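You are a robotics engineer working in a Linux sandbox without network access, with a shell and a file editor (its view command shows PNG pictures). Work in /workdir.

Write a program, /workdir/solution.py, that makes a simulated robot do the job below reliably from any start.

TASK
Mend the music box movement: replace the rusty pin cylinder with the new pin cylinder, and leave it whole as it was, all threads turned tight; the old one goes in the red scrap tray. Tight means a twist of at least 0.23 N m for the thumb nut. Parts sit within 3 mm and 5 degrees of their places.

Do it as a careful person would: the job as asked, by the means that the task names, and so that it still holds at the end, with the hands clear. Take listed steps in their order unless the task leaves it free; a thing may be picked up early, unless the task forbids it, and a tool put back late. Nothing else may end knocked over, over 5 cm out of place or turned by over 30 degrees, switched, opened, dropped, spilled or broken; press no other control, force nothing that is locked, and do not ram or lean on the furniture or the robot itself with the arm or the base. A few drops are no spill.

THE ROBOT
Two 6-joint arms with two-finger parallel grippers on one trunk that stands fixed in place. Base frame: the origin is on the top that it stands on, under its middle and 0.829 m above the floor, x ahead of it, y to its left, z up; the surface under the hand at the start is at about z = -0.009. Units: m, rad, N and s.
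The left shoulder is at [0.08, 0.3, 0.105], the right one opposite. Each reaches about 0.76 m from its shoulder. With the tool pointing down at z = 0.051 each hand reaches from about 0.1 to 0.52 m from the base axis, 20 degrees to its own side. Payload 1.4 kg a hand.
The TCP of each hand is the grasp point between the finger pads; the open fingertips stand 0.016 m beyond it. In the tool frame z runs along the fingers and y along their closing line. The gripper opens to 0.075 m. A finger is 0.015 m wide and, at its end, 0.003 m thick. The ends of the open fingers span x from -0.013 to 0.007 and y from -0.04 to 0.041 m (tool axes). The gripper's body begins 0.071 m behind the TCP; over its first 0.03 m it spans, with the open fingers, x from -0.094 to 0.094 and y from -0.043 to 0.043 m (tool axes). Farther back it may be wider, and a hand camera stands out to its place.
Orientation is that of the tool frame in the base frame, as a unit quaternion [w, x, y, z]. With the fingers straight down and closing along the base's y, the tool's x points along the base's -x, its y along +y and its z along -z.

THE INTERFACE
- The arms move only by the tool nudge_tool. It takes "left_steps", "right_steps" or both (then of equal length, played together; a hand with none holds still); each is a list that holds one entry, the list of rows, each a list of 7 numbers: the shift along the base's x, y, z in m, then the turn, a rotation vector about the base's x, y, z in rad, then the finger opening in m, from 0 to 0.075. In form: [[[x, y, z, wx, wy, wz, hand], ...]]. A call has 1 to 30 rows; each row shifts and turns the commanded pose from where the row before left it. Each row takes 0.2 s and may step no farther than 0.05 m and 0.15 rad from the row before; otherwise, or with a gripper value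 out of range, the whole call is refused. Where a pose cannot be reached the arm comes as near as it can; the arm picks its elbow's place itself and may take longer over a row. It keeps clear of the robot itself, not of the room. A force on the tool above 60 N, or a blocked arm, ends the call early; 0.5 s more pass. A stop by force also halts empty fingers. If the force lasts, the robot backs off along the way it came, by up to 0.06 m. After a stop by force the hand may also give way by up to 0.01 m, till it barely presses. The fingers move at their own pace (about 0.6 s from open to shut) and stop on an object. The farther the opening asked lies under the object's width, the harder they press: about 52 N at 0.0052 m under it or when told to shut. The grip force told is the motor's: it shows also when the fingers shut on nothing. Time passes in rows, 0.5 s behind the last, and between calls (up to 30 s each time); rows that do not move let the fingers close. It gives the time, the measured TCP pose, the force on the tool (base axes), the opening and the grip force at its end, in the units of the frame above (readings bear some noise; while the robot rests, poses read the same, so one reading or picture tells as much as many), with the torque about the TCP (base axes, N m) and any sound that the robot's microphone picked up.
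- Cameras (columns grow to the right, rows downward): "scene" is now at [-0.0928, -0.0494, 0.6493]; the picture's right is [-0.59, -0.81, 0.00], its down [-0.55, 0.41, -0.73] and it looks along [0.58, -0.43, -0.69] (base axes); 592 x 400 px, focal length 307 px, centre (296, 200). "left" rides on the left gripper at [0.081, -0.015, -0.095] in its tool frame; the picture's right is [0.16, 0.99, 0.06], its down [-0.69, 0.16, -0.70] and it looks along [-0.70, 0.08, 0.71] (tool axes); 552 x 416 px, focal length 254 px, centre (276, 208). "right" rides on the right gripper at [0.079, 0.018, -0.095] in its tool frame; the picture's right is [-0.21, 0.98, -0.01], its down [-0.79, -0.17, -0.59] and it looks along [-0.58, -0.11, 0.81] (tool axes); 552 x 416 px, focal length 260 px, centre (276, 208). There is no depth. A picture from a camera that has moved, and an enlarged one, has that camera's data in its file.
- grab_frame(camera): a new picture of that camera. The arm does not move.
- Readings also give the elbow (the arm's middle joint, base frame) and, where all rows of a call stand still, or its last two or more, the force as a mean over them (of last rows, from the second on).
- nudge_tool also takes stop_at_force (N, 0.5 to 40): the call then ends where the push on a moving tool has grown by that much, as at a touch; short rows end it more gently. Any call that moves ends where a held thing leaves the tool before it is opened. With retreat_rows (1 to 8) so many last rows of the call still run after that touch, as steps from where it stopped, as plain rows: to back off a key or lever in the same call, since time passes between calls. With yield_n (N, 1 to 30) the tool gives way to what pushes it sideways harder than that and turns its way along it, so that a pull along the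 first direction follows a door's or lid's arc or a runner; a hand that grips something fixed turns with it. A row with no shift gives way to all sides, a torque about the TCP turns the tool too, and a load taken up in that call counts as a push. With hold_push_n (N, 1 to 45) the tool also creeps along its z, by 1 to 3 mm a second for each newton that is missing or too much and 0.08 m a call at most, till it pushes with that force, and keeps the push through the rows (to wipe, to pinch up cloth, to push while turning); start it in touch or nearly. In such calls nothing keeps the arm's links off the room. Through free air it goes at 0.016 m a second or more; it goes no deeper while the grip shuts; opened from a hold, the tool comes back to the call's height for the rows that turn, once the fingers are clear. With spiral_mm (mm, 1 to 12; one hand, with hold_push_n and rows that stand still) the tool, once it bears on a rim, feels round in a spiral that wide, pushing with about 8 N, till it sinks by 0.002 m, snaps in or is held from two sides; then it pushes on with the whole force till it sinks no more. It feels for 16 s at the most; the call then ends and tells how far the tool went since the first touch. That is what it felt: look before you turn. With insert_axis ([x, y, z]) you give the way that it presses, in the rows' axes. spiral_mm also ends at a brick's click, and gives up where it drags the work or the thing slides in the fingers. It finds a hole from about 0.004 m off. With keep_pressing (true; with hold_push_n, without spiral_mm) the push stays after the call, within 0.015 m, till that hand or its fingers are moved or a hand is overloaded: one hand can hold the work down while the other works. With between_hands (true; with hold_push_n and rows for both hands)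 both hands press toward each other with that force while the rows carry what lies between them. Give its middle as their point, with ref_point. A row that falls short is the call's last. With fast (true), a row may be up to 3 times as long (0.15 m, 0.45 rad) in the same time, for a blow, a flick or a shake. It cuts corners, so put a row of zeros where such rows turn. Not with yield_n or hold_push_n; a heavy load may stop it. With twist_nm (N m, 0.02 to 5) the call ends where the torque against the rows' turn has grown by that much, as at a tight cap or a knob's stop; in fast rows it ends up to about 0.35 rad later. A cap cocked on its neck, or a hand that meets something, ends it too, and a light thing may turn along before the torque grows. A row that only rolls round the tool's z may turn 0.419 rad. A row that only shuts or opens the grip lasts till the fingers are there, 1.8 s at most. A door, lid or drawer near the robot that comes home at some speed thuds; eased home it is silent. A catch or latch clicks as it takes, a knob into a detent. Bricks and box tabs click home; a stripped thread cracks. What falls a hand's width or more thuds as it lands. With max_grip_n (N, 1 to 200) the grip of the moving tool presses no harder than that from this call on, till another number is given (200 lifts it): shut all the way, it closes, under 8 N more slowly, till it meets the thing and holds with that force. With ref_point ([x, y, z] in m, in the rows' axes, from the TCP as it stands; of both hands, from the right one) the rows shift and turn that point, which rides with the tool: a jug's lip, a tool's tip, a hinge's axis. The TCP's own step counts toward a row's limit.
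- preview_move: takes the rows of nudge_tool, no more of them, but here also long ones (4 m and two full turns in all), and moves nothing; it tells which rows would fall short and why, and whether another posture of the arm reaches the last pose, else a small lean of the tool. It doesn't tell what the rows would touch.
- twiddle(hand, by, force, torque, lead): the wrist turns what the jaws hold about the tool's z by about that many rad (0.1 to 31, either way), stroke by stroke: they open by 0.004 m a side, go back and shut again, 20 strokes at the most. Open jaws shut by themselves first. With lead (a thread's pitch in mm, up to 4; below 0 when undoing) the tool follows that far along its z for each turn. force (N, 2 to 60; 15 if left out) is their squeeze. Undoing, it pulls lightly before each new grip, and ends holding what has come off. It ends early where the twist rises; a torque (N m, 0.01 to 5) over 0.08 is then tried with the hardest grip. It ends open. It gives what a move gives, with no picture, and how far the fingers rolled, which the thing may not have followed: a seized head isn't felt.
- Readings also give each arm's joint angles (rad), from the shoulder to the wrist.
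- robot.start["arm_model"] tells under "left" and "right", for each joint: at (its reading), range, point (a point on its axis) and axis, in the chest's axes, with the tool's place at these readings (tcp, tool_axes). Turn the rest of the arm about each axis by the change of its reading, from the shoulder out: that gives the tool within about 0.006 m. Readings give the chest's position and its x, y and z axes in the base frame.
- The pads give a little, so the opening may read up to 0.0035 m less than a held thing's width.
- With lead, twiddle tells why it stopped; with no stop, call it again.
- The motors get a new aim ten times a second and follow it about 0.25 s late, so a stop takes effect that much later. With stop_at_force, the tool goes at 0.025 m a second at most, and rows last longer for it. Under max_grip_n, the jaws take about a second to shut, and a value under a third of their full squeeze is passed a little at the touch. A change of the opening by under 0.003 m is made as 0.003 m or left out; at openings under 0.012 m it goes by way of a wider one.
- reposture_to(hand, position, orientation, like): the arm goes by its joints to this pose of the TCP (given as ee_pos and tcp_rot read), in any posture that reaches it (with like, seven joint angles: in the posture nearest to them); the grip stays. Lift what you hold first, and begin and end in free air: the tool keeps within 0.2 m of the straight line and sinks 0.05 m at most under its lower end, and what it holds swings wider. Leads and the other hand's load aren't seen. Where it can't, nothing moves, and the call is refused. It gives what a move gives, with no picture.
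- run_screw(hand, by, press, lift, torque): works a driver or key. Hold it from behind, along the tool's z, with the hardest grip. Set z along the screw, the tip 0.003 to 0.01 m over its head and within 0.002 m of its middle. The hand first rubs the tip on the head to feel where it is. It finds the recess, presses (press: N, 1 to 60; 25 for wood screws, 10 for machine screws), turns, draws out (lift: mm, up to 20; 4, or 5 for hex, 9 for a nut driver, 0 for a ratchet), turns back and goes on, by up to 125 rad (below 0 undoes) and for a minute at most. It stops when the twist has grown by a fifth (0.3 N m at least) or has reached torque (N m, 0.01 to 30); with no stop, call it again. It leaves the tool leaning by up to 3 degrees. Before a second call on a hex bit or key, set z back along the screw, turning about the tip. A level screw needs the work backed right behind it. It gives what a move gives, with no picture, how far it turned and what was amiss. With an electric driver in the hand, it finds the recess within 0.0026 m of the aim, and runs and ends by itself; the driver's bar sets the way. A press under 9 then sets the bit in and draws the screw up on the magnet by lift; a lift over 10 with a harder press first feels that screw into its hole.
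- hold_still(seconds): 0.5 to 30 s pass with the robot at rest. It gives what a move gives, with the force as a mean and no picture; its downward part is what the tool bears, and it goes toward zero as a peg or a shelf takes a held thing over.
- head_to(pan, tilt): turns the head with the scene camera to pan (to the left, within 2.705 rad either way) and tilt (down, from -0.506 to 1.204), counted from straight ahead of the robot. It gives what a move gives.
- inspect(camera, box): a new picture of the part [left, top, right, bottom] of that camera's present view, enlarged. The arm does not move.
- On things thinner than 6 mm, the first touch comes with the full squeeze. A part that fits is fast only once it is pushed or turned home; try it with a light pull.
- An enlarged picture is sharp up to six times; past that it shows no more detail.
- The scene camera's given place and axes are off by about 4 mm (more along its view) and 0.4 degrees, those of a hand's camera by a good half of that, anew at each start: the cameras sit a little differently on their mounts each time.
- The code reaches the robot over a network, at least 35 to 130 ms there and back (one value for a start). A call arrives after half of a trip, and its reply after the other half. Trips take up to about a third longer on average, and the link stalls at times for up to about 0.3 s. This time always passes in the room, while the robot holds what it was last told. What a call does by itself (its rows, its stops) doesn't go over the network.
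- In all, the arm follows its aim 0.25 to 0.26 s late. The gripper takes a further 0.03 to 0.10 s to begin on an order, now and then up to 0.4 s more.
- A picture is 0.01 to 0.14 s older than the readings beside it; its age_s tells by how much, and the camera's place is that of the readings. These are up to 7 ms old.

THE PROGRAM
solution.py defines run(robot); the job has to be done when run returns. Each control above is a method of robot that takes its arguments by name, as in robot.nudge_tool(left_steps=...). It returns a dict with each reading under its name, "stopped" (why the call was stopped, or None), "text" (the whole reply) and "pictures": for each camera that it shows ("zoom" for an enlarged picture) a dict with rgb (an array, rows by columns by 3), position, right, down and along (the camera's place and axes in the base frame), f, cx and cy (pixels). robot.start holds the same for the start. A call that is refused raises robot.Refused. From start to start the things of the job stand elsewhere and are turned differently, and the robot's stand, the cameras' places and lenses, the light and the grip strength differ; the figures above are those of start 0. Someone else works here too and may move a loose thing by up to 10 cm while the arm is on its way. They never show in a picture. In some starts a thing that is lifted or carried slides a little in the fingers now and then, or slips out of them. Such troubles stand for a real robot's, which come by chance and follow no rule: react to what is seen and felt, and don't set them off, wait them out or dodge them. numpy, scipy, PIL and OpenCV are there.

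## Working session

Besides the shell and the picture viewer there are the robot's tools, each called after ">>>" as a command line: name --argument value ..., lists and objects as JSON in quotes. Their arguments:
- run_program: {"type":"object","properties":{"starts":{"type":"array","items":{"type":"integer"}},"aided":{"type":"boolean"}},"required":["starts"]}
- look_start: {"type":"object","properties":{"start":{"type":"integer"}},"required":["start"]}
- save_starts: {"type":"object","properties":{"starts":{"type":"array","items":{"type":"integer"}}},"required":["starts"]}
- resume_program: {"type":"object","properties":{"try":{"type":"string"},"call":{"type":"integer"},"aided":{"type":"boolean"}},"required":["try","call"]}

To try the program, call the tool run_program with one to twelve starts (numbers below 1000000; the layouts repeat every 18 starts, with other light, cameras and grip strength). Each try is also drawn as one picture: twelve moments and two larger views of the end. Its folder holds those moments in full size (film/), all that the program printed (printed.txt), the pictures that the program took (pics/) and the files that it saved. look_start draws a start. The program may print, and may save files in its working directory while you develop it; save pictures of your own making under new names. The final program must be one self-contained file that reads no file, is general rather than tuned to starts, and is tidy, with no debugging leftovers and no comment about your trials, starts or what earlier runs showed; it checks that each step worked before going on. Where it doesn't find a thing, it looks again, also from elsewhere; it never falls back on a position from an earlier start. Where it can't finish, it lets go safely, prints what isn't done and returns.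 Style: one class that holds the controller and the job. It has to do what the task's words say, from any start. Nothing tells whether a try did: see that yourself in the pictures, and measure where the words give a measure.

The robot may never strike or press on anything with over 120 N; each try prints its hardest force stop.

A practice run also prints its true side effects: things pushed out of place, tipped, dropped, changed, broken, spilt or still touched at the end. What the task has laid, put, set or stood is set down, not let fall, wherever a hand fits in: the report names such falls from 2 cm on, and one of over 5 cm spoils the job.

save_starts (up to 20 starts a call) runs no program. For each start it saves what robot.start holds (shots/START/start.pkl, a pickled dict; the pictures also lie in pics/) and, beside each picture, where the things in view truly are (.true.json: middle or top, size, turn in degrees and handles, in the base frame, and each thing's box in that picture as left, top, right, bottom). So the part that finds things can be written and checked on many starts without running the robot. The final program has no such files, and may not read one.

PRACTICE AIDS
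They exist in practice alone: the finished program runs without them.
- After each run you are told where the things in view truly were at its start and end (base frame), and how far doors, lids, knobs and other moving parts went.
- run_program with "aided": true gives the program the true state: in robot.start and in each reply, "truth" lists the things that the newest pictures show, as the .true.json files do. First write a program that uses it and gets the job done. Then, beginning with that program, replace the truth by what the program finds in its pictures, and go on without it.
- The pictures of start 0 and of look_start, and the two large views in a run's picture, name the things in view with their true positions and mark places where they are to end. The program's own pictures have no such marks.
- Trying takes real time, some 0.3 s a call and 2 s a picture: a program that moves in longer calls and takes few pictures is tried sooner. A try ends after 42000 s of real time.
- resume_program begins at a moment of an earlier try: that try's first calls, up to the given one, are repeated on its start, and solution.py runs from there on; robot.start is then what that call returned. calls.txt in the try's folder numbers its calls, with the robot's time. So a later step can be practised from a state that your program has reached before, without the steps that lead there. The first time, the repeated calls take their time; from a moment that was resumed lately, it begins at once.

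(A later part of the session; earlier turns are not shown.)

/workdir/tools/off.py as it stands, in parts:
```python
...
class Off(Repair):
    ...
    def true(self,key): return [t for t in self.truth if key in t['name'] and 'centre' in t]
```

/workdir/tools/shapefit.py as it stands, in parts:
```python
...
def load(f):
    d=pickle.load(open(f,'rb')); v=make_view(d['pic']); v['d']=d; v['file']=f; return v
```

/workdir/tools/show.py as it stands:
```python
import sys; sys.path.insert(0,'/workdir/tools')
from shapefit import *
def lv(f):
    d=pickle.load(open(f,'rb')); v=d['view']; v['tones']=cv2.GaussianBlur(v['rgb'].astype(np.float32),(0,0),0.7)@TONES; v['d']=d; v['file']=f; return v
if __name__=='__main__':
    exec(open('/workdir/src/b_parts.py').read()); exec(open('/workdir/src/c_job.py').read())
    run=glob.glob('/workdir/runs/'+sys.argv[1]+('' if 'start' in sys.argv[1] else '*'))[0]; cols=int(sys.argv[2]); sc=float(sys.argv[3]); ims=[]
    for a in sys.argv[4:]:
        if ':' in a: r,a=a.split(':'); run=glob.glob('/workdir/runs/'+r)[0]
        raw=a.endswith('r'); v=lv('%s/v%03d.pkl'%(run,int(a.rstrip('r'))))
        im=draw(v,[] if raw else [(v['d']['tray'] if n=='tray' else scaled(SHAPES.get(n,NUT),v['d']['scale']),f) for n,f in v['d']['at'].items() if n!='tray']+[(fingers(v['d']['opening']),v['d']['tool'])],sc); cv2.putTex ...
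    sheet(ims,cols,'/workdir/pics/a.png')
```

```bash
cd /workdir && ./lgs 024_start13 276 342 150
```

```text
 #276 r=[3.6 -11 -16.8] [-2 0.5 0.3] n12 op0 -> [329.6 -177.1 86.4] [-0.3 3.5 139.4] F [1 1 0] Mz -0.01 op 21.5 35 
#277 movement [0.8 -1 0.1] [0 0 -0.3] S0.75 hand [33.3 52.3 85.1]
#278 far side [0 0 0] [0.1 0 0] S0.75 hand [-0.6 0.2 8.5]
LINE [0.9 -1.5 1] [-0.2 -0.3 0]
 #279 r=[0.8 -1.6 0.6] [-0.2 -0.2 -0.3] n12 op0 -> [330.2 -179.6 86.4] [-0.4 3.5 139.3] F [-1 -1 -1] Mz 0.02 op 21.5 36 
#280 movement [-0.1 0 0.1] [-0.1 0.1 0.1] S0.74 hand [31.1 50.7 85.3]
#281 far side [0 0 0] S0.75 hand [-0.6 0.2 8.5]
LINE [0.1 1.1 0.9] [-0.1 -0.2 0]
 #282 r=[0 0.5 0.4] [-0.1 -0.1 0] n12 op0 -> [329.9 -180.1 87.3] [-0.5 3.2 138.9] F [1 1 0] Mz -0.03 op 21.5 35 
#283 movement [0 0.5 0] [0 -0.1 0.2] S0.74 hand [31 50 86.1]
#284 far side [0 0 0] S0.75 hand [-0.6 0.2 8.5]
LINE [0.2 1.5 0.2] [-0.1 -0.2 0]
 #285 r=[0 1.3 -0.2] [0 -0.1 0.3] n12 op0 -> [330.1 -179.1 87.1] [-0.5 3.1 139] F [1 2 0] Mz -0.02 op 21.5 36 
#286 movement [0.1 -0.4 0] [0 0.1 -0.2] S0.73 hand [31.2 51.5 86]
#287 far side [0 0 0] S0.76 hand [-0.6 0.2 8.5]
LINE [-0.1 0.4 0.3] [0 0.1 0]
 #288 r=[0 0 -14.5] [0 0 0] n10 op0 -> [330.7 -177.1 78.4] [-0.2 2.8 139.3] F [-1 -1 1] Mz -0.01 op 21.5 36 
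#289 movement [0 1 -0.2] [0 -0.1 0.2] S0.74 hand [31 52.7 77.2]
#290 far side [0.1 -0.1 0.1] [-0.2 0 0] S0.70 hand [-0.5 0.2 8.4]
SINK [0.6 0.2 8.4] [0.6 0.2 8.4]
 #291 g40 tw r=[0 0 0.8] [-12.5 -2.1 -228.8] n13 op0 -> [332 -174.2 76.2] [0.5 3.1 -88.7] F [-1 1 1] Mz 0.1 op 21.5 35 
 #292 r=[0 0 0] [12.5 2.1 228.8] n11 op37 -> [332.1 -178.9 74.6] [-1 2.9 138.6] F [1 2 0] Mz -0.06 op 36.6 0 
#293 far side [0.1 0.2 -2.9] S0.73 hand [-2.7 0.3 7.5]
 #294 r=[0.1 1.4 1.7] [-0.1 -0.3 0.1] n12 op37 -> [330.4 -177.5 75.7] [-0.7 2.6 139.3] F [0 0 0] Mz 0.01 op 36.6 0 
#295 far side [0 -0.4 0.2] S0.75 hand [-0.7 0.3 8.6]
 #296 g40 tw r=[-0.4 0.1 -0.8] [-10.8 -2.9 -228.9] n13 op0 -> [332 -173.8 76.1] [-0.3 3.2 -88.9] F [4 2 0] Mz 0.07 op 22.1 35 
 #297 r=[0 0 0] [10.8 2.9 228.9] n11 op37 -> [332 -177.5 74.2] [-1.1 2.6 138.8] F [4 3 2] Mz -0.04 op 37.0 0 
#298 far side [-0.1 0.3 -0.6] S0.76 hand [-1.8 0.6 7.5]
 #299 g40 tw r=[-1.2 0.4 -0.1] [-10.8 -2.9 -228.9] n13 op0 -> [331.9 -173.2 74.4] [-0.2 3.1 -89.1] F [4 2 1] Mz 0.04 op 21.5 34 
 #300 r=[0 0 0] [10.8 2.9 228.9] n11 op37 -> [331.6 -176.8 74.8] [-1 2.6 138.5] F [4 1 1] Mz -0.05 op 36.6 0 
#301 far side [0 0.1 -0.7] S0.75 hand [-1.2 1.2 8.9]
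 #302 g40 tw r=[-1.2 -0.2 -1.1] [-10.8 -2.9 -228.9] n13 op0 -> [331.8 -173.9 75] [-0.1 2.5 -89.2] F [3 0 1] Mz 0.08 op 21.8 35 
 #303 r=[0 0 0] [10.8 2.9 228.9] n11 op37 -> [330.2 -177 73.4] [-1 2.6 138.8] F [5 2 1] Mz -0.09 op 37.0 0 
#304 far side [-0.1 -0.1 -0.6] S0.77 hand [0 -0.5 7.8]
 #305 g40 tw r=[0.2 0.2 -0.3] [-10.8 -2.9 -228.9] n13 op0 -> [331.6 -174.2 73.1] [-0.4 2.8 -89.2] F [4 1 1] Mz 0.04 op 22.1 36 
 #306 r=[0 0 0] [10.8 2.9 228.9] n11 op37 -> [329.9 -177.1 73.9] [-1.1 2.6 138.9] F [4 3 1] Mz -0.03 op 37.0 0 
#307 far side [0.6 -0.5 -0.8] S0.77 hand [0.7 0.3 9.2]
 #308 g40 tw r=[0.3 -0.5 -1.2] [-10.8 -2.9 -228.9] n13 op0 -> [331.3 -175.1 73] [-0.7 2.7 -89] F [2 0 1] Mz 0.07 op 21.5 35 
 #309 r=[0 0 0] [10.8 2.9 228.9] n11 op37 -> [330.4 -176.7 72.4] [-1 2.6 138.9] F [5 3 1] Mz -0.05 op 37.6 0 
#310 far side [-0.7 0.4 0] S0.75 hand [0.1 0.1 8.1]
 #311 g40 tw r=[0 -0.1 -0.5] [-10.8 -2.9 -228.9] n13 op0 -> [331.7 -175.1 72.5] [-0.4 2.8 -89.1] F [4 2 1] Mz 0.09 op 22.1 35 
 #312 r=[0 0 0] [10.8 2.9 228.9] n11 op37 -> [330.1 -176.7 72.4] [-0.8 2.6 138.9] F [4 2 1] Mz -0.03 op 37.0 0 
#313 far side [0 -0.2 -0.9] S0.76 hand [0.3 0.5 8.5]
 #314 g40 tw r=[0 -0.4 -0.8] [-10.8 -2.9 -228.9] n13 op0 -> [331.6 -175.2 72] [-0.4 2.8 -88.9] F [3 1 1] Mz 0.03 op 21.5 35 
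 #315 r=[0 0 0] [10.8 2.9 228.9] n11 op37 -> [329.8 -178.4 71.7] [-1 2.6 138.9] F [1 2 0] Mz -0.07 op 36.6 0 
#316 far side [-0.2 0 -0.9] S0.77 hand [-0.2 -0.4 8.7]
 #317 g40 tw r=[0.1 0.3 -0.9] [-10.8 -2.9 -228.9] n28 op0 -> [331.2 -174.9 70.6] [0 2.9 -89.1] F [3 2 0] Mz 0.09 op 21.8 35 
 #318 r=[0 0 0] [10.8 2.9 228.9] n11 op37 -> [329.5 -177 69.9] [-1 2.6 138.8] F [4 3 0] Mz -0.03 op 37.0 0 
#319 far side [0.2 -0.9 -0.5] S0.77 hand [0.6 -0.2 7.1]
 #320 g40 tw r=[0.4 -0.2 0.2] [-10.8 -2.9 -228.9] n28 op0 -> [331.4 -175.4 69.1] [-0.3 2.8 -89.3] F [3 1 0] Mz 0.08 op 22.1 36 
 #321 r=[0 0 0] [10.8 2.9 228.9] n11 op37 -> [331.3 -177.4 70.5] [-1 2.7 138.4] F [1 0 0] Mz -0.03 op 37.0 0 
#322 far side [-0.1 0.8 -0.3] S0.76 hand [-1 1.6 8.4]
 #323 g40 tw r=[-1.2 -0.5 -0.7] [-10.8 -2.9 -228.9] n28 op0 -> [331.3 -174.7 70.6] [0.3 2.6 -89.5] F [4 2 1] Mz 0.08 op 21.5 35 
 #324 r=[0 0 0] [10.8 2.9 228.9] n11 op37 -> [328.4 -177.9 69.8] [-1 2.6 138.3] F [0 0 0] Mz -0.04 op 36.6 0 
#325 far side [0.1 0.2 -0.8] S0.75 hand [0.6 -0.7 8.3]
 #326 g40 tw r=[0.6 0.1 -0.6] [-10.8 -2.9 -228.9] n28 op0 -> [329.4 -177.3 69.9] [-0.7 1.8 109.6] F [2 1 2] Mz -0.1 op 22.1 35  6 TWIST; RESET 
 #327 r=[0 0 0] [0 0 0] n1 op37 -> [329.5 -176.9 69.9] [-0.7 1.8 110.1] F [2 1 1] Mz -0.08 op 37.0 0 
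 #328 r=[0.4 -0.5 -0.3] [-2.2 0.3 -56.2] n15 op37 -> [328.6 -178.5 68.6] [-1 2.9 54.3] F [-2 -1 -1] Mz -0.02 op 37.0 0 
 #329 r=[0.5 1 1.9] [0.3 0 -0.5] n12 op37 -> [329.6 -177.3 70] [-0.4 2.9 53.8] F [1 0 0] Mz -0.01 op 37.0 0 
#330 movement [-0.6 1.5 1.1] [0.1 0.1 -0.4] S0.69 hand [53.1 -26.1 66.6]
far side [-0.1 -0.1 -0.6] S0.80 hand [-1.4 0.5 6.7]
#331 far side [-0.3 -0.2 0.5] S0.75 hand [-1.1 0.7 6.2]
 #332 r=[-0.5 1 1.6] [0.1 0.1 -0.2] n12 op37 -> [329.3 -175.7 72.1] [-0.3 2.9 53.7] F [1 1 0] Mz 0.03 op 37.0 0 
#333 far side [-0.1 0.1 0.1] S0.76 hand [-0.1 -0.3 8.2]
 #334 g200 r=[0 0 -18] [0 0 0] n4 op0 -> [329.5 -176.1 71.4] [-0.1 2.5 53.6] F [4 2 12] Mz -0.01 op 21.8 52 
 #335 r=[0 0 -1.2] [-0.2 0 -4] n1 op0 -> [329.4 -176.2 71.2] [0.2 2 51.7] F [3 2 13] Mz 0.24 op 21.8 52 
 #336 r=[0 0 -1.2] [-0.2 0 -4] n1 op0 -> [329.4 -176.1 71.2] [0.2 1.7 48] F [4 2 13] Mz 0.3 op 21.8 52 
 #337 r=[0 0 -1.2] [-0.2 0 -4] n1 op0 -> [329.4 -176.1 71.2] [0.1 1.5 44.6] F [-1 -1 11] Mz 0.32 op 21.8 52 
 #338 r=[0 0 -1.2] [-0.2 0 -4] n1 op0 -> [329.4 -176 71.2] [0.2 1.3 40.7] F [0 0 14] Mz 0.4 op 21.8 52 
 #339 r=[0 0 -1.2] [-0.2 0 -4] n1 op0 -> [329.5 -175.8 71.1] [0.1 1.1 37] F [1 1 14] Mz 0.51 op 21.8 51 
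 #340 r=[0.3 0.1 23] [0.6 -1.8 3.5] n2 op37 -> [329.1 -176.2 71.9] [0.2 1.2 37.1] F [-2 0 0] Mz -0.01 op 37.0 0 
TRUE new p [321 -232 43] y-98 t0; beari [330 -233 56] y-98 t0; thumb [329 -172 57] y-118 t0; thumb [246 -141 7] y-44 t0; rusty [214 -414 17] y-97 t4;
===== 7 screw_on key side nut after call 340
 #341 r=[-84.9 29.7 -18.5] [0.5 1.8 25.3] n8 op37 -> [247.4 -146.6 56.8] [0.3 2.3 61.6] F [0 0 1] Mz -0.04 op 37.0 0 
#342 key side [-0.1 -1.7 -0.5] [-0.3 0.2 0] S0.75 hand [1.5 0.9 41.6]
```

```bash
cd /workdir && ./lgs 024_start13 354 372 330; python3 tools/show.py 024_start13 3 0.7 358 361 362 365 367 369r
```

```text
 #354 r=[-0.6 1.4 -0.3] [0.3 -0.4 0.1] n12 op0 -> [310.3 -297.2 86.2] [1.1 2.4 115.6] F [-2 0 -2] Mz -0.03 op 21.5 35 
#355 movement [0 -0.4 0] [0.1 0.1 0] S0.71 hand [-50.3 -34.9 86.4]
#356 key side [0 0 0] S0.70 hand [-1.1 0.2 7.9]
LINE [0.7 0 -0.5] [-0.2 0 0]
 #357 r=[0 0 -14.5] [0 0 0] n10 op0 -> [311.2 -296.7 79.1] [1.2 1.7 115.6] F [1 0 5] Mz 0.02 op 21.5 35 
#358 movement [0.1 0.8 -0.4] [-0.5 -0.1 0.2] S0.69 hand [-51.4 -33.6 80]
#359 key side [0 -0.1 0.2] [0 -0.2 0] S0.66 hand [-1 0.2 7.7]
SINK [0.1 -1.2 10.6] [0.1 -1.2 10.6]
 #360 hold_=6 spira=4 inser=[0 0 -1] r=[0 0 0] [0 0 0] n2 op0 -> [310.9 -296.9 73.5] [0.1 -0.2 116.1] F [1 5 11] Mz -0.14 op 21.8 36 ['the right tool went since the first touch: [-0.0001 0.0014 -0.0052]']
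#361 movement [-0.2 -1.7 -0.5] [0.2 0.1 -0.3] S0.68 hand [-52 -31.9 74]
#362 key side [0.3 -0.2 0.8] [0.1 2.6 0] S0.64 hand [-0.7 0 6.9]
SINK [0.6 0.5 6.6] [0.6 0.5 6.6]
 #363 g40 tw r=[0 0 0.8] [0.9 0.5 -229.2] n13 op0 -> [313 -292.9 69.8] [0.3 -6.8 -113] F [1 0 3] Mz 0.01 op 22.4 40 
 #364 r=[0 0 0] [-0.9 -0.5 229.2] n11 op37 -> [321.6 -290.1 65.6] [3 -1.1 116.1] F [6 3 2] Mz -0.08 op 36.3 0 
#365 key side [5.4 0.4 3.2] S0.18 hand [3.1 7.6 -4.5]
LookupError: the key side nut is not where it was
 #366 r=[0 -0.6 36.2] [1.5 5.4 -115.5] n10 op70 -> [292.9 -302.2 96] [4.2 1.6 0.6] F [-3 1 -1] Mz 0.04 op 70.3 0 
#367 movement [-3 -7.2 -11.7] [-0.3 0 -0.2] S0.17 hand [-24.4 52.6 108.5]
movement [14.9 -35.2 15.3] [0.9 1 -7.6] S0.14 hand [-41.3 25.1 80.2]
#368 key side [-1.3 1.8 -0.5] S0.23 hand [-0.4 -26.4 80.8]
key side [0.5 -1.6 0.7] S0.20 hand [-106.3 -70.8 78.9]
key side [0 0.4 0] S0.07 hand [-123 40.3 85.5]
key side [-2.3 -1.6 -0.3] S0.23 hand [45.8 32.3 83]
 #369 r=[-88.1 -114.6 3.2] [-0.6 1.5 -34.5] n7 op70 -> [211.4 -416.6 99.4] [3.7 -1.6 -34.4] F [2 -1 0] Mz -0.06 op 70.3 0 
#370 key side [-1.4 -1 0] S0.41 hand [-162.1 -89.8 85.7]
key side [2 -0.1 0.3] [0.1 0 0] S0.50 hand [-63.1 -113.8 81.4]
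key side [1.3 -0.2 1] S0.37 hand [-228.2 -39.7 88.8]
key side [-2.4 -3.4 -1.3] S0.21 hand [-21.5 121.2 92.4]
 #371 r=[87.9 -4.3 0.6] [1.1 -1.7 7.7] n6 op70 -> [294.2 -419.9 99.6] [5.5 -2.2 -26.6] F [0 -1 -1] Mz 0.05 op 70.3 0 
#372 key side [0.1 -1 0.6] S0.38 hand [-71.7 -149.1 77.3]
key side [0.6 -1.7 0.4] S0.20 hand [-77.2 83.1 95.5]
key side [-0.4 0.3 -0.4] S0.19 hand [-179.8 -94 86.3]
key side [-3.9 0.1 0.3] [0.1 0.1 0] S0.27 hand [25.7 -157.3 73.5]Traceback (most recent call last):
  File "/workdir/tools/show.py", line 10, in <module>
    raw=a.endswith('r'); v=lv('%s/v%03d.pkl'%(run,int(a.rstrip('r'))))
                           ~~^^^^^^^^^^^^^^^^^^^^^^^^^^^^^^^^^^^^^^^^^
  File "/workdir/tools/show.py", line 4, in lv
    d=pickle.load(open(f,'rb')); v=d['view']; v['tones']=cv2.GaussianBlur(v['rgb'].astype(np.float32),(0,0),0.7)@TONES; v['d']=d; v['file']=f; return v
                  ~~~~^^^^^^^^
FileNotFoundError: [Errno 2] No such file or directory: '/workdir/runs/024_start13/v369.pkl'
```

View /workdir/pics/a.png

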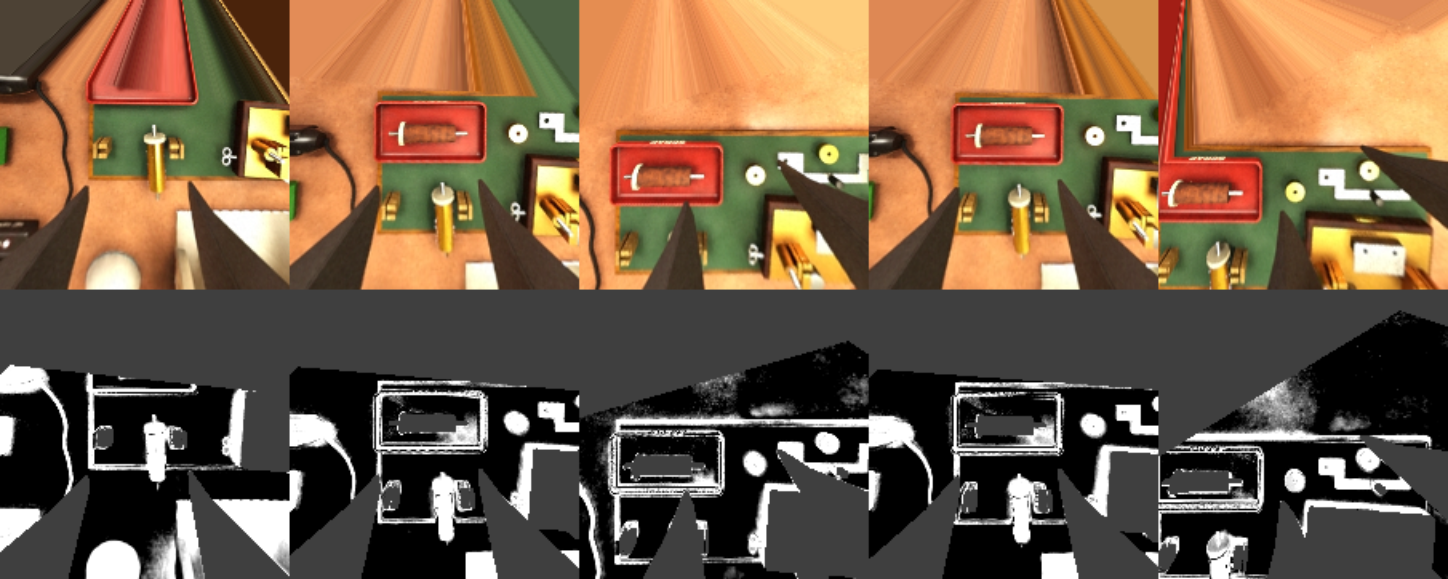

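```bash
cd /workdir && python3 tools/show.py 024_start13 3 0.8 361 362 365 367r 368r 359
```

```text
(no output)
```

View /workdir/pics/a.png

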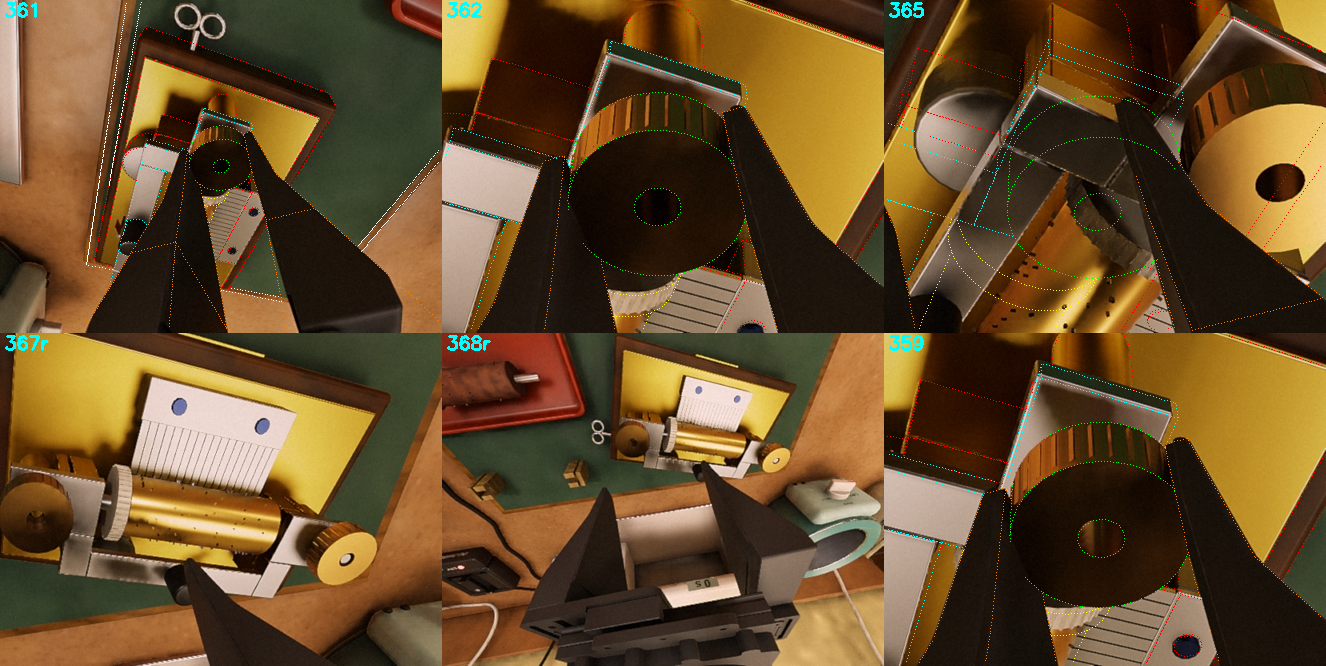

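```bash
cd /workdir && grep -l leaflet -r shots --include=*.true.json | head -20; python3 - <<'E'
import json,glob
seen={}
for f in sorted(glob.glob('/workdir/shots/*/pics/*.true.json')):
    d=json.load(open(f))
    L=d if isinstance(d,list) else d.get('things',d)
    for t in L:
        seen.setdefault(t['name'],set()).add(f.split('/')[3])
for k,v in seen.items(): print(k,len(v),end='; ')
E
./lgs 024_start16 228 296 140 | grep -v "^ #"
```

```text
new pin cylinder 36; bearing keeper 36; thumb nut 36; rusty pin cylinder 36; hair dryer switch 30; hot roller 31; nail lamp button 24; hair dryer 36; cleaner start button 16; nail lamp 11; roller heater lid 35; repair board 34; music box movement 24; ultrasonic cleaner lid 5; roller heater 29; red scrap tray 29; roller heater switch 25; hair dryer cord 16; curling wand cord 8; curling wand switch 6; wax heat dial 3; wax warmer 2; rechargeable cell 2; curling wand 1; ultrasonic cleaner 1; nail lamp cord 1; toothbrush charger 3; wax warmer cord 1; #229 keeper [-0.9 0.9 0.7] [0.1 0 0.2] S0.76 hand [27 -1 42.9]
TRUE new p [420 -215 25] y-79 t0; beari [287 -10 12] y-84 t0; thumb [259 -17 9] y168 t0; thumb [307 -110 9] y119 t0; rusty [376 -5 45] y-85 
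===== 3 scrap rusty cylinder after call 229
#232 movement [-9.3 1.3 -4.1] [0.3 -0.5 -0.2] S0.66 hand [9.6 -15.3 109]
rusty cy [0 0.1 -0.1] [0 0 -0.2] S0.73 hand [10.9 -15.8 67.7]
#237 rusty cy [-1.8 -1.8 0.2] [0 0 0.1] S0.71 hand [5.5 -5.8 23.7]
#241 rusty cy [-0.2 -0.1 0.2] S0.70 hand [5.4 -5.2 16.3]
#245 rusty cy [-0.2 0 -0.4] S0.71 hand [5.3 -4 14.3]
#249 rusty cy [-0.1 -0.1 0] S0.71 hand [5.1 -4.2 14]
#255 rusty cy [1 -1 -0.4] [-0.7 -0.1 1] S0.65 hand [4.3 0.1 12.5]
#257 tray 3 [array([306.5 -234.9 11.1 75.5 127.7])]
#259 rusty cy [0.1 -0.1 -0.2] [-0.1 -0.1 0.2] S0.72 hand [4.1 0.2 12.7]
#264 rusty cy [4.2 2.4 -10.6] [-0.1 0 1] S0.61 hand [4.7 6.2 49.2]
#266 tray 5 [array([305.3 -233  11.5 75.4 127.2])]
LookupError: the rusty cylinder is not in the tray
#268 rusty cy [0 -0.9 -0.2] [0 0 0.2] S0.16 hand [-191.4 42.7 104.5]
rusty cy [7.7 -7.8 2.5] [0.4 0.1 -1] S0.67 hand [-95.3 -7.5 101.2]
rusty cy [7.4 -4.8 4.6] [0.1 0 -0.3] S0.27 hand [-0.3 -163.5 97]
rusty cy [-1.8 0.3 -1.3] [0 -0.1 0.5] S0.16 hand [-112.6 -187.7 102.6]
rusty cy [-6.8 1.1 -3.8] [-0.2 0 2.5] S0.44 hand [-102.2 -19.9 92]
rusty cy [-0.3 -0.4 -0.4] [0 0 0.5] S0.13 hand [-191.3 43.2 104.7]
rusty cy [7.1 -9.3 3.5] [0.3 0.1 -1.3] S0.60 hand [-94.3 -8.8 100.1]
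rusty cy [6.5 -6.3 5.7] [-0.2 0 -1.8] S0.31 hand [0.9 -164.7 95.9]
rusty cy [0.1 0.5 -0.3] [0 0.1 -0.1] S0.24 hand [-114.5 -187.9 101.5]
rusty cy [-6.4 -1.7 -3.4] [-0.2 0 2.3] S0.38 hand [-101.9 -22.6 91.5]
#269 rusty cy [0.9 0.1 -1.8] [1.8 0.5 -0.4] S0.49 hand [-96.2 -7.7 102.9]
#271 rusty cy [1.4 -1.4 0.6] [0 0.1 -2.7] S0.27 hand [-169.9 52.5 106.3]
rusty cy [-0.7 0.2 -0.2] [-0.1 0 1.3] S0.18 hand [-148.8 147.3 108.1]
rusty cy [4.4 -1.1 1.5] [-0.1 0 6] S0.30 hand [21.6 -149.2 103.3]
rusty cy [-1.7 -1.1 -0.7] [0 0 -0.8] S0.15 hand [-71.5 -181 105.1]
rusty cy [-7.3 -5.3 -2.8] [0 0 0.9] S0.40 hand [-67.4 -16.6 93.7]
rusty cy [0.6 -1.4 0.1] [0 0.1 -3] S0.22 hand [-169.2 52.6 106.8]
rusty cy [0.1 0.2 0.2] [-0.1 0 1.2] S0.17 hand [-149.5 147.1 107.7]
rusty cy [3.9 -2.9 2.4] [-0.3 0 5.8] S0.31 hand [22.5 -150.8 102.4]
rusty cy [-0.3 -0.6 0] [0 -0.1 -1] S0.16 hand [-72.9 -180.9 104.4]
rusty cy [-6.4 -1.1 -2.8] [0 0 -0.1] S0.15 hand [-69.2 -12.6 93.7]
#273 rusty cy [1.5 0.8 0.8] [0.2 0 -3.1] S0.26 hand [-63.7 83.7 118.8]
rusty cy [2.3 -3.2 2.6] [0.1 0 -0.8] S0.39 hand [-69.9 -165.2 114.5]
rusty cy [1.1 -0.9 0.9] [0 0.4 2.9] S0.27 hand [-92.6 -139.1 118.3]
rusty cy [1 2.5 1.6] [-0.1 0 2.9] S0.25 hand [-64.6 146.7 118.8]
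rusty cy [-6.8 11.1 -3.2] [-0.3 0 -0.4] S0.74 hand [31.1 2.3 98.5]
rusty cy [1.8 0.4 0.7] [0.2 0 -2.9] S0.29 hand [-63.9 83.3 118.9]
rusty cy [1 -1.4 1] [-0.1 0 2.6] S0.37 hand [-68.9 -163.1 116]
rusty cy [1.1 -0.7 0.8] [0 0.4 4.4] S0.25 hand [-92.6 -139 118.5]
rusty cy [2.3 -0.5 0.6] [-0.1 0 3.1] S0.25 hand [-65.2 143.4 119.8]
rusty cy [-6.8 8.2 -1.6] [-0.1 0 -0.4] S0.54 hand [31.5 -0.4 96.8]
#274 rusty cy [0.1 0 -1] [-0.9 -0.2 -0.1] S0.60 hand [31.1 2.4 99.5]
#276 rusty cy [-7.8 -4.3 -4.1] [-0.1 0 -0.1] S0.67 hand [-1.1 -1.1 43.3]
#279 rusty cy [-1.1 -0.9 0.5] [0 0 -0.2] S0.59 hand [0.6 0.8 10.7]
#282 rusty cy [0.5 0 0.4] [0 0 -0.2] S0.63 hand [0.9 -0.5 10.2]
#284 tray 4 [array([305.8 -235.1 11  76  128.1])]
#286 rusty cy [-0.7 1.1 -1.4] [0.7 0.2 0.8] S0.68 hand [-0.3 0 11.6]
#290 rusty cy [-9.5 4.9 5.5] [-0.9 -0.1 1.2] S0.14 hand [-6.8 7.6 31]
LookupError: the rusty cylinder is not where it was
#292 rusty cy [0.1 -1.2 -0.3] [0 0 1.1] S0.11 hand [-193.7 33.6 102.6]
rusty cy [7.7 -3.1 3.9] [-0.1 0 5.7] S0.29 hand [0.9 -164.5 98.7]
rusty cy [-9.5 -1.3 -1.9] [-0.1 0 5.6] S0.39 hand [37.5 -3.7 104.7]
rusty cy [-2.3 1.1 -2.2] [0 -0.1 -1.1] S0.21 hand [-111.7 -192.6 104.5]
rusty cy [-0.7 -1.9 -0.3] [0 0 -0.3] S0.02 hand [-106 -28 87.5]
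rusty cy [0.2 -0.3 0.1] [0 0 0.4] S0.08 hand [-194.1 34.4 102.2]
rusty cy [7 -5.3 5.4] [-0.4 0 1.7] S0.31 hand [2.1 -166.5 97.2]
rusty cy [1.4 5.2 -0.7] [-0.3 -0.1 4.5] S0.67 hand [25.3 -0.2 103.5]
rusty cy [-0.3 1.5 -0.9] [0 0 -0.4] S0.22 hand [-113.8 -192.7 103.2]
rusty cy [-0.1 -0.1 0] [0 0 -0.1] S0.02 hand [-107.1 -26.4 87.1]
#293 rusty cy [2.1 -0.8 -6.2] [-0.9 -0.3 -0.8] S0.55 hand [23.3 -1.6 109.6]
RuntimeError: no hand can take the rusty cylinder
TRUE music [372 -5 33] y-84 t0; new p [304 -231 19] y-77 t81; beari [287 -10 12] y-84 t0; thumb [259 -17 9] y168 t0; thumb [308 -110 9] y119
```

View /workdir/runs/024_start16/film.png

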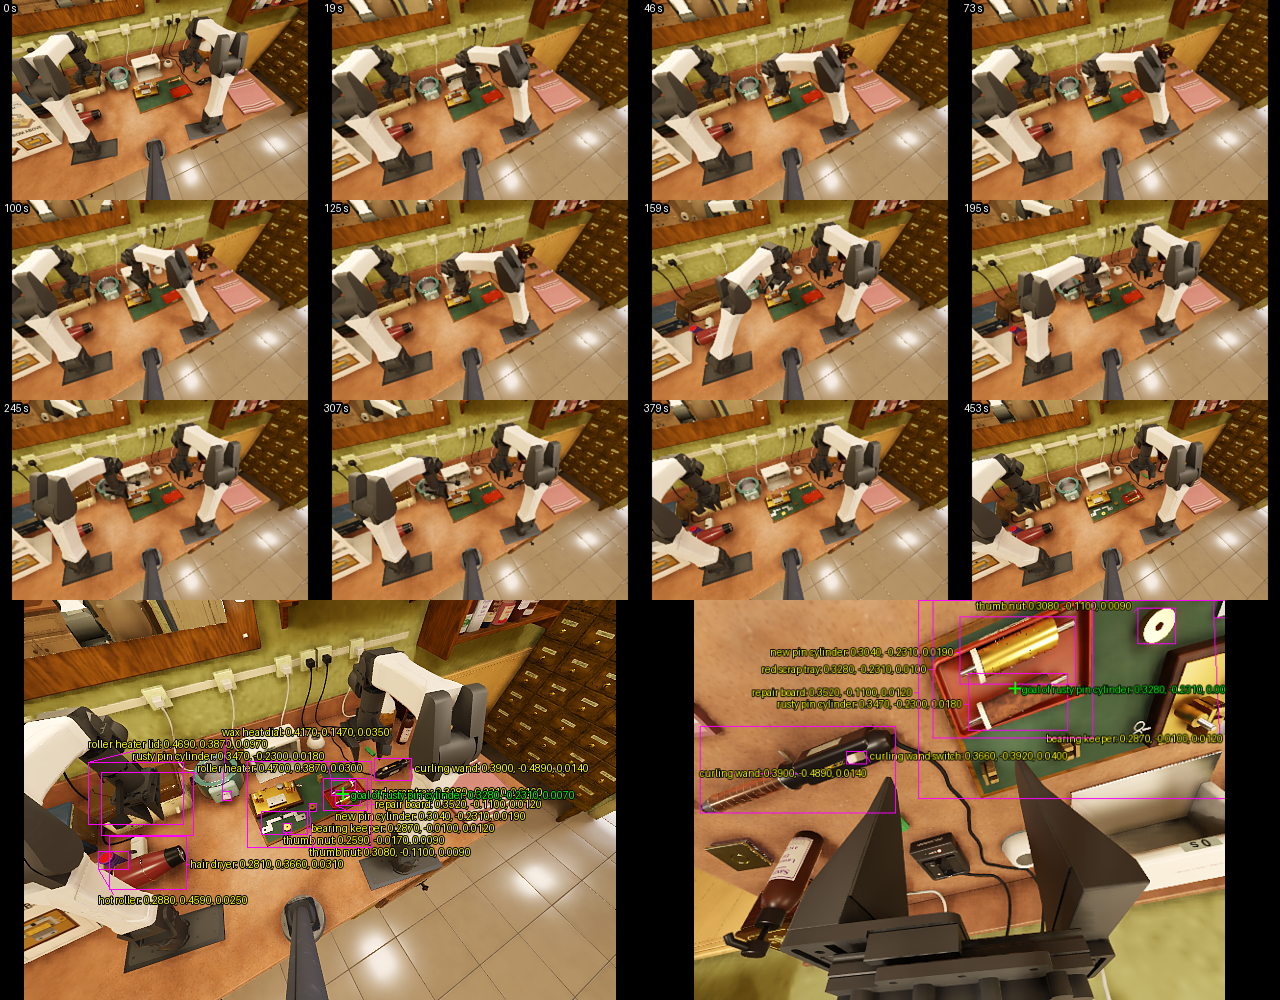

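```bash
cd /workdir && ./lg 024_start16 | awk '/===== 3/{on=1} on' | head -52 | cut -c1-150 | sed 's/ -> t[0-9]*/ ->/'; echo; ./lgs 024_start15 12 125 130 | grep -vE "^ #[0-9]+ (g40|r=\[0 0 0\])" | head -90
```

```text
===== 3 scrap rusty cylinder after call 229
merits rusty cylinder {'right': np.float64(1.0746895569663124) 'left': 0.0}
 #230 l=[21.1 318.6 71.4] [-1.2 11 -6.7] n14 op25 -> [315.1 297.8 137.4] [-4.2 -1.1 3.9] F [-3 -1 -2] Mz 0.01 op 25.0 0 
 #231 r=[55.9 270.6 -54.2] [-1.7 -0.8 -84.4] n12 op36 -> [393.4 -18.6 109.4] [-0.4 2.2 -82.1] F [-5 -3 -1] Mz 0.05 op 37.0 0 
#232 movement [-9.3 1.3 -4.1] [0.3 -0.5 -0.2] S0.66 hand [9.6 -15.3 109]
rusty cy [0 0.1 -0.1] [0 0 -0.2] S0.73 hand [10.9 -15.8 67.7]
 #233 r=[-17.3 8.8 -27] [-0.9 -1.5 -0.3] n2 op36 -> [386.2 -14.1 87.5] [-1.2 2.7 -81.3] F [4 2 2] Mz 0.07 op 37.0 0 ['right hand out of reach app
 #234 r=[-9.6 7.6 -34.3] [-0.7 -1.4 -0.8] n13 op36 -> [385.2 -13.6 78.8] [-1.2 2.7 -81.2] F [4 3 2] Mz 0.06 op 37.0 0 ['right hand out of reach a
settle [0 0 0] [0 0 0]
 #235 r=[-8.2 7.4 -25.5] [-0.7 -1.4 -0.9] n12 op36 -> [383.5 -12.6 69.1] [-1.3 2 -80.8] F [8 4 1] Mz 0.0 op 37.0 0 ['right hand out of reach appr
settle [0 0 0] [0 0 0]
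 #236 r=[-5.9 6.9 -15.7] [-0.6 -0.7 -1.3] n12 op36 -> [382.6 -12.3 66.5] [-1.2 2.1 -80.6] F [5 3 2] Mz 0.03 op 37.0 0 ['right hand out of reach a
settle [0 0 0] [0 0 0]
#237 rusty cy [-1.8 -1.8 0.2] [0 0 0.1] S0.71 hand [5.5 -5.8 23.7]
 #238 r=[-6.7 4.9 -12.9] [-0.7 -0.8 -1.3] n12 op36 -> [381.7 -12.1 64.2] [-1.4 2.2 -80.6] F [4 3 1] Mz 0.03 op 37.0 0 ['right hand out of reach a
settle [0 0 0] [0 0 0]
 #239 r=[-5.6 4.8 -10.5] [-0.5 -0.9 -1.3] n12 op36 -> [381.6 -12.3 61.8] [-1.4 2.1 -80.6] F [4 3 1] Mz 0.02 op 37.0 0 ['right hand out of reach a
settle [0 0 0] [0 0 0]
 #240 r=[-5.4 5.1 -8.2] [-0.5 -0.8 -1.3] n12 op36 -> [381.8 -12.2 59.2] [-1.4 1.9 -80.6] F [5 1 2] Mz 0.03 op 37.0 0 ['right hand out of reach ap
settle [0 0 0] [0 0 0]
#241 rusty cy [-0.2 -0.1 0.2] [0 0 0] S0.70 hand [5.4 -5.2 16.3]
 #242 r=[-5.7 5 -5.4] [-0.6 -0.6 -1.4] n12 op36 -> [380.4 -12.6 57.7] [-1.4 1.9 -80.5] F [6 3 2] Mz 0.0 op 37.0 0 ['right hand out of reach appro
settle [0 0 0] [0 0 0]
 #243 r=[-4.2 5.5 -3.8] [-0.6 -0.6 -1.6] n12 op36 -> [380.5 -12.4 57.2] [-1.3 1.8 -80.5] F [6 2 0] Mz 0.04 op 37.0 0 ['right hand out of reach ap
settle [0 0 0] [0 0 0]
 #244 r=[-4.3 5.4 -3.3] [-0.7 -0.6 -1.6] n12 op36 -> [380.8 -12.4 57.1] [-1.3 1.8 -80.5] F [4 2 1] Mz 0.06 op 37.0 0 ['right hand out of reach ap
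settle [0 0 0] [0 0 0]
#245 rusty cy [-0.2 0 -0.4] [0 0 0] S0.71 hand [5.3 -4 14.3]
 #246 r=[-4.7 5.4 -3.6] [-0.7 -0.6 -1.5] n12 op36 -> [380.8 -12.4 57.1] [-1.3 1.8 -80.5] F [4 3 1] Mz 0.03 op 37.0 0 ['right hand out of reach ap
settle [0 0 0] [0 0 0]
 #247 r=[-4.7 5.4 -3.6] [-0.7 -0.6 -1.5] n12 op36 -> [380.8 -12.4 57.1] [-1.3 1.8 -80.5] F [5 3 2] Mz -0.01 op 37.0 0 ['right hand out of reach a
settle [0 0 0] [0 0 0]
 #248 r=[-4.7 5.4 -3.6] [-0.7 -0.6 -1.5] n12 op36 -> [381 -12.2 56.8] [-1.2 1.8 -80.5] F [3 2 1] Mz 0.01 op 37.0 0 ['right hand out of reach appr
settle [0 0 0] [0 0 0]
#249 rusty cy [-0.1 -0.1 0] [0 0 0] S0.71 hand [5.1 -4.2 14]
 #250 r=[-4.9 5.1 -3.3] [-0.8 -0.5 -1.6] n12 op36 -> [380.4 -11.6 56.4] [-1.6 1.5 -80.2] F [3 2 1] Mz 0.03 op 37.0 0 ['right hand out of reach ap
settle [0 0 0] [0 0 0]
 #251 r=[-4.4 4.5 -2.9] [-0.4 -0.2 -1.9] n12 op36 -> [380 -12 55.7] [-1.6 1.5 -80.2] F [4 2 1] Mz 0.01 op 37.0 0 ['right hand out of reach approa
settle [0 0 0] [0 0 0]
 #252 r=[-3.9 5 -2.2] [-0.4 -0.2 -1.9] n12 op36 -> [380 -12 55.7] [-1.6 1.5 -80.2] F [4 2 1] Mz 0.03 op 37.0 0 ['right hand out of reach approach
settle [0 0 0] [0 0 0]
 #253 max_g=40 r=[0 0 0] [0 0 0] n1 op0 -> [377.6 -12.3 55] [-1.7 2 -80.2] F [1 1 0] Mz -0.01 op 21.3 34 
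 #254 r=[0 0 13] [3.2 -3.2 0] n9 op0 -> [378.1 -13 62.9] [1.2 -1.4 -80.3] F [0 -1 -1] Mz 0.03 op 21.3 34 
#255 rusty cy [1 -1 -0.4] [-0.7 -0.1 1] S0.65 hand [4.3 0.1 12.5]
 #256 r=[-46.8 -216.1 45.9] [-4 1.7 96.8] n11 op0 -> [334.5 -223.7 114.9] [-1.4 1.7 16.1] F [6 2 2] Mz -0.06 op 21.0 33 
#257 tray 3 [array([306.5 -234.9 11.1 75.5 127.7])]
 #258 r=[-7.1 -11.4 -56.7] [-2.1 -0.2 -92.1] n10 op0 -> [326.1 -238.6 64.8] [-0.6 1.5 -75.3] F [0 0 2] Mz 0.05 op 21.0 33 
#259 rusty cy [0.1 -0.1 -0.2] [-0.1 -0.1 0.2] S0.72 hand [4.1 0.2 12.7]
 #260 r=[1.2 -1.8 -19.6] [0.5 0.3 -0.2] n6 op0 -> [327.9 -240.8 43.8] [-0.3 2.1 -75.9] F [0 0 3] Mz -0.01 op 21.0 34 
 #261 r=[0 0 -4] [0 0 0] n1 op0 -> [328.1 -240.6 40] [-0.3 2.1 -75.9] F [0 1 1] Mz 0.03 op 21.0 33 
 #262 r=[0.8 0.8 5.7] [-0.1 -1 -0.2] n2 op36 -> [328.2 -240.5 40.2] [-0.4 1.9 -76.2] F [4 0 1] Mz 0.04 op 36.0 0 
 #263 r=[0 0 30] [0 0 0] n3 op36 -> [325.5 -240.2 67.4] [-0.3 2.2 -76.2] F [-1 0 -3] Mz 0.03 op 36.0 0 

#12 movement [0.8 6.6 5] [3 -1.3 -0.8] S0.70 hand [-24.3 0.2 106.4]
TRUE new p [410 -320 31] y-79 t0; beari [365 -144 65] y-76 t0; thumb [341 -84 68] y107 t0; thumb [371 -209 66] y-76 t0; rusty [356
===== 0 take_off key side nut after call 12
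 #13 r=[32.4 -56.4 -5.7] [1.2 2.4 -127.3] n10 op38 -> [368.2 -200.5 109.5] [2.6 -0.9 -97.5] F [4 1 1] Mz 0.02 op 38.0 0 
#14 movement [3.9 -7.2 2.9] [-0.3 -0.4 -0.1] S0.69 hand [53.8 -13 97.4]
key side [-0.1 -0.5 -0.3] S0.81 hand [-6.7 6.6 32.4]
 #15 r=[3.7 -7 -3.3] [-0.9 -1.3 -0.1] n1 op38 -> [372.3 -206.4 106.3] [2.4 -2 -98] F [3 2 1] Mz -0.05 op 38.0 0 
 #16 r=[0.1 0 -21.9] [0 0 0] n12 op38 -> [371.9 -207.7 84.7] [1.9 -2.6 -97.9] F [-1 -1 1] Mz 0.03 op 38.0 0 
#17 key side [-0.9 0.2 -1] S0.69 hand [0.2 0.6 8.8]
 #18 g200 r=[0 0 -18] [0 0 0] n4 op0 -> [372.3 -207.7 83.9] [2.4 -3.4 -97.8] F [3 -1 12] Mz 0.06 op 22.9 54 
 #20 r=[0 0 18] [2.1 1.6 -45.8] n4 op38 -> [372.1 -206.8 84.7] [2.3 -2.1 -97.3] F [4 1 2] Mz 0.02 op 38.9 0 
#21 key side [0.5 -0.8 0.7] S0.73 hand [-1.6 0.9 8.2]
#24 key side [2 -0.2 0.1] S0.69 hand [1.6 1.7 6.9]
 #25 r=[2 0.1 -0.4] [0 -0.1 0.1] n12 op38 -> [374.6 -209 84.3] [2.2 -2.8 -97.9] F [1 0 -1] Mz -0.01 op 38.3 0 
#26 key side [-0.4 0.3 0.1] S0.68 hand [0.4 0 7.4]
#29 key side [0.4 -0.4 0.8] S0.68 hand [0.8 0.2 6.3]
#32 key side [2.3 -0.2 0.4] S0.72 hand [0.4 2.3 7.9]
 #33 r=[2.1 -1.1 -1] [-0.1 0.1 0] n12 op38 -> [374.9 -209.6 85.1] [1.9 -2.3 -97.8] F [-3 0 -1] Mz 0.02 op 38.0 0 
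 #34 r=[1.2 0.2 0.7] [0.1 -0.2 0] n12 op38 -> [377.8 -208.8 87.1] [2 -2.7 -97.9] F [0 1 0] Mz 0.01 op 38.0 0 
#35 key side [-0.4 0.4 -0.1] S0.74 hand [0.1 -0.8 8.9]
#38 key side [0.2 -0.1 1.1] S0.71 hand [0.2 -0.4 6.8]
#41 key side [1.3 -0.1 0.5] S0.71 hand [-0.2 0.8 7.9]
#44 key side [0.2 -0.1 0.6] S0.73 hand [-0.1 0.5 7.5]
#47 key side [0.4 0.5 0.7] S0.74 hand [0.3 0.5 8.2]
#50 key side [-0.2 -1 0.6] S0.73 hand [0.2 0.1 7]
#53 key side [0.3 0.2 -0.1] S0.75 hand [0.5 0.1 8.7]
#56 key side [0.1 0.2 -0.1] S0.76 hand [-0.7 0.4 9.4]
 #57 r=[0.8 -0.9 28.3] [0 0 0] n4 op38 -> [379.8 -209.1 119.2] [1.8 -2.4 -97.8] F [3 2 3] Mz -0.03 op 38.7 0 
#58 movement [-2.1 -0.1 -0.1] [0.1 -0.4 2.2] S0.72 hand [60.7 -24.6 105.9]
key side [0.4 -0.2 0.3] S0.81 hand [0.2 -0.8 37.7]
 #59 r=[-0.5 0 -29.9] [0 -0.5 2.1] n12 op38 -> [377.8 -209 89] [2.1 -3 -95.9] F [-2 0 -2] Mz -0.01 op 38.7 0 
#60 key side [-0.5 0.5 0] S0.73 hand [0.5 1.1 7.5]
#63 key side [0.2 -0.7 0.1] S0.75 hand [0.3 -0.8 8.2]
#66 key side [0.3 -0.4 0.1] S0.73 hand [-0.7 -0.4 8.3]
#69 key side [0.2 0.1 0.1] S0.76 hand [0.9 0.4 8.6]
#72 key side [-0.3 0.1 -0.4] S0.73 hand [0.2 -0.1 8.9]
#75 key side [0.2 -0.1 0.1] S0.74 hand [0.2 0.9 8.5]
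 #76 r=[0.7 -1.3 28.8] [0.1 0.1 -2] n4 op38 -> [381.1 -209.6 120.8] [1.9 -3.2 -97.3] F [5 0 2] Mz 0.03 op 37.8 0 
#77 movement [0.3 0.3 0.4] [0.1 0 0.1] S0.72 hand [60.5 -26.6 106.8]
key side [0 0 0.2] S0.84 hand [0.1 -2.1 38.5]
 #78 r=[-0.2 0 -29.5] [0.1 0 0.1] n12 op38 -> [378.9 -210.1 90.8] [2.3 -3 -97.7] F [0 0 0] Mz 0.0 op 37.8 0 
#79 key side [-0.4 0.2 -0.4] S0.74 hand [1 0.1 9.3]
#82 key side [0.1 -0.2 0.1] S0.76 hand [0.5 -1.2 7.1]
#85 key side [0.1 0.6 0.1] S0.74 hand [0.3 -0.4 9.6]
#88 key side [0.5 -0.8 0.1] S0.75 hand [-0.7 0.2 8.4]
#91 key side [-0.2 0.3 -0.2] S0.77 hand [1.1 0.9 8.8]
 #92 r=[1.4 -0.3 28.8] [-0.1 0 -0.1] n4 op38 -> [381 -209.9 119.7] [2.1 -2.9 -97.7] F [1 1 1] Mz -0.01 op 38.2 0 
#93 movement [0.5 -0.4 -0.3] [-0.1 -0.1 0.2] S0.72 hand [60.6 -26.3 106.4]
key side [0.1 0.1 0.2] S0.80 hand [0.6 -1.6 38.1]
 #94 r=[0 -0.3 -30] [-0.1 -0.1 0.2] n12 op38 -> [379.5 -209.9 89.9] [2.2 -3.1 -97.7] F [-3 0 -1] Mz 0.03 op 38.2 0 
#95 key side [-0.6 0 -0.2] S0.77 hand [0.6 0.1 8.3]
#98 key side [0.3 0.3 0.2] S0.76 hand [1 -1.2 7.7]
#101 key side [0.1 -0.4 0.1] S0.74 hand [-0.4 -0.7 7.8]
#104 key side [-0.2 0.4 0.2] S0.78 hand [-0.2 0.6 8.4]
#107 key side [0.4 -0.4 -0.4] S0.74 hand [0 -1.3 9]
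 #108 r=[1.2 -0.6 -2] [0 0 -0.2] n12 op38 -> [381 -209.9 89.1] [2 -3.1 -97.7] F [1 1 0] Mz 0.0 op 38.0 0 
 #109 r=[-0.8 0 0.4] [0.1 0 -0.1] n12 op38 -> [379.6 -210 89.9] [2.1 -3.2 -97.7] F [0 0 1] Mz 0.03 op 38.0 0 
#110 key side [-0.2 0.3 0.3] S0.75 hand [0.9 0.3 8.1]
 #112 r=[0 0 13.2] [0 0 0] n9 op0 -> [379.1 -211.2 101.9] [2.1 -2.8 16.5] F [-5 -1 -4] Mz -0.01 op 22.9 32 
#113 movement [-2.1 3 -4.1] [-0.1 0.7 0] S0.69 hand [-1.1 70.3 92.8]
#114 key side [-1.6 1.9 0.7] S0.77 hand [0.8 0.2 8.2]
parking keeper [-76 50] gap 14.0 0
parking key side nut [-64 160] gap 16.3 0
 #115 r=[-135.5 153.1 17.2] [0.8 0.7 -1.8] n9 op0 -> [245.6 -57.8 120.3] [2.7 -2.1 14.8] F [4 2 1] Mz 0.04 op 22.9 33 
#116 key side [-0.1 0 0.2] [0 0.1 0] S0.75 hand [0.9 0.2 8]
#117 board [-3.9 5 -0.3] [0 0 -0.1] S0.71 hand [-42.5 -155.8 116.4]
parking keeper [-76 50] gap 14.5 0
parking key side nut [-60 160] gap 18.8 0
 #118 r=[-0.8 4.8 -76.1] [0.8 1.7 -4.5] n5 op0 -> [245.9 -50.8 50] [4 -1.8 10.9] F [-1 0 2] Mz 0.05 op 22.9 32 
#119 key side [0.1 0 -0.1] [0 -0.3 0] S0.73 hand [0.8 0.2 8.2]
 #120 r=[0.3 0.3 -21] [0 0.3 0] n6 op0 -> [246.1 -50.7 30.1] [3.8 -1.7 10.7] F [2 1 3] Mz -0.01 op 22.9 33 
 #121 r=[2.4 1.1 6.9] [0.4 -0.9 0.3] n2 op38 -> [246.6 -51.4 30.5] [3.8 -1.7 10.6] F [1 0 0] Mz 0.06 op 38.0 0 
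 #122 r=[0 0 30] [0 0 0] n3 op38 -> [245.1 -53.5 54.9] [3.2 -1.1 10.7] F [-1 0 -4] Mz -0.03 op 38.0 0 
#123 key side [0.3 -0.8 1.4] [0.4 1.2 0] S0.74 hand [-0.5 2.3 32]
TRUE new p [411 -320 31] y-79 t0; beari [369 -145 65] y-74 t0; thumb [343 -86 68] y109 t0; thumb [250 -62 14] y-67 t0; rusty [360 
===== 1 take_off far side nut after call 123
 #124 r=[96.5 -32.5 50.4] [0.6 6 -88.7] n10 op38 -> [343.7 -83.2 114.1] [3 -1.1 -77.8] F [1 1 2] Mz 0.04 op 38.0 0 
#125 movement [-1.3 3.5 2.2] [0.1 -0.2 -0.2] S0.74 hand [-60.1 3.1 101.3]
far side [0 -1.2 0.7] S0.77 hand [2.8 -0.7 36.3]
```

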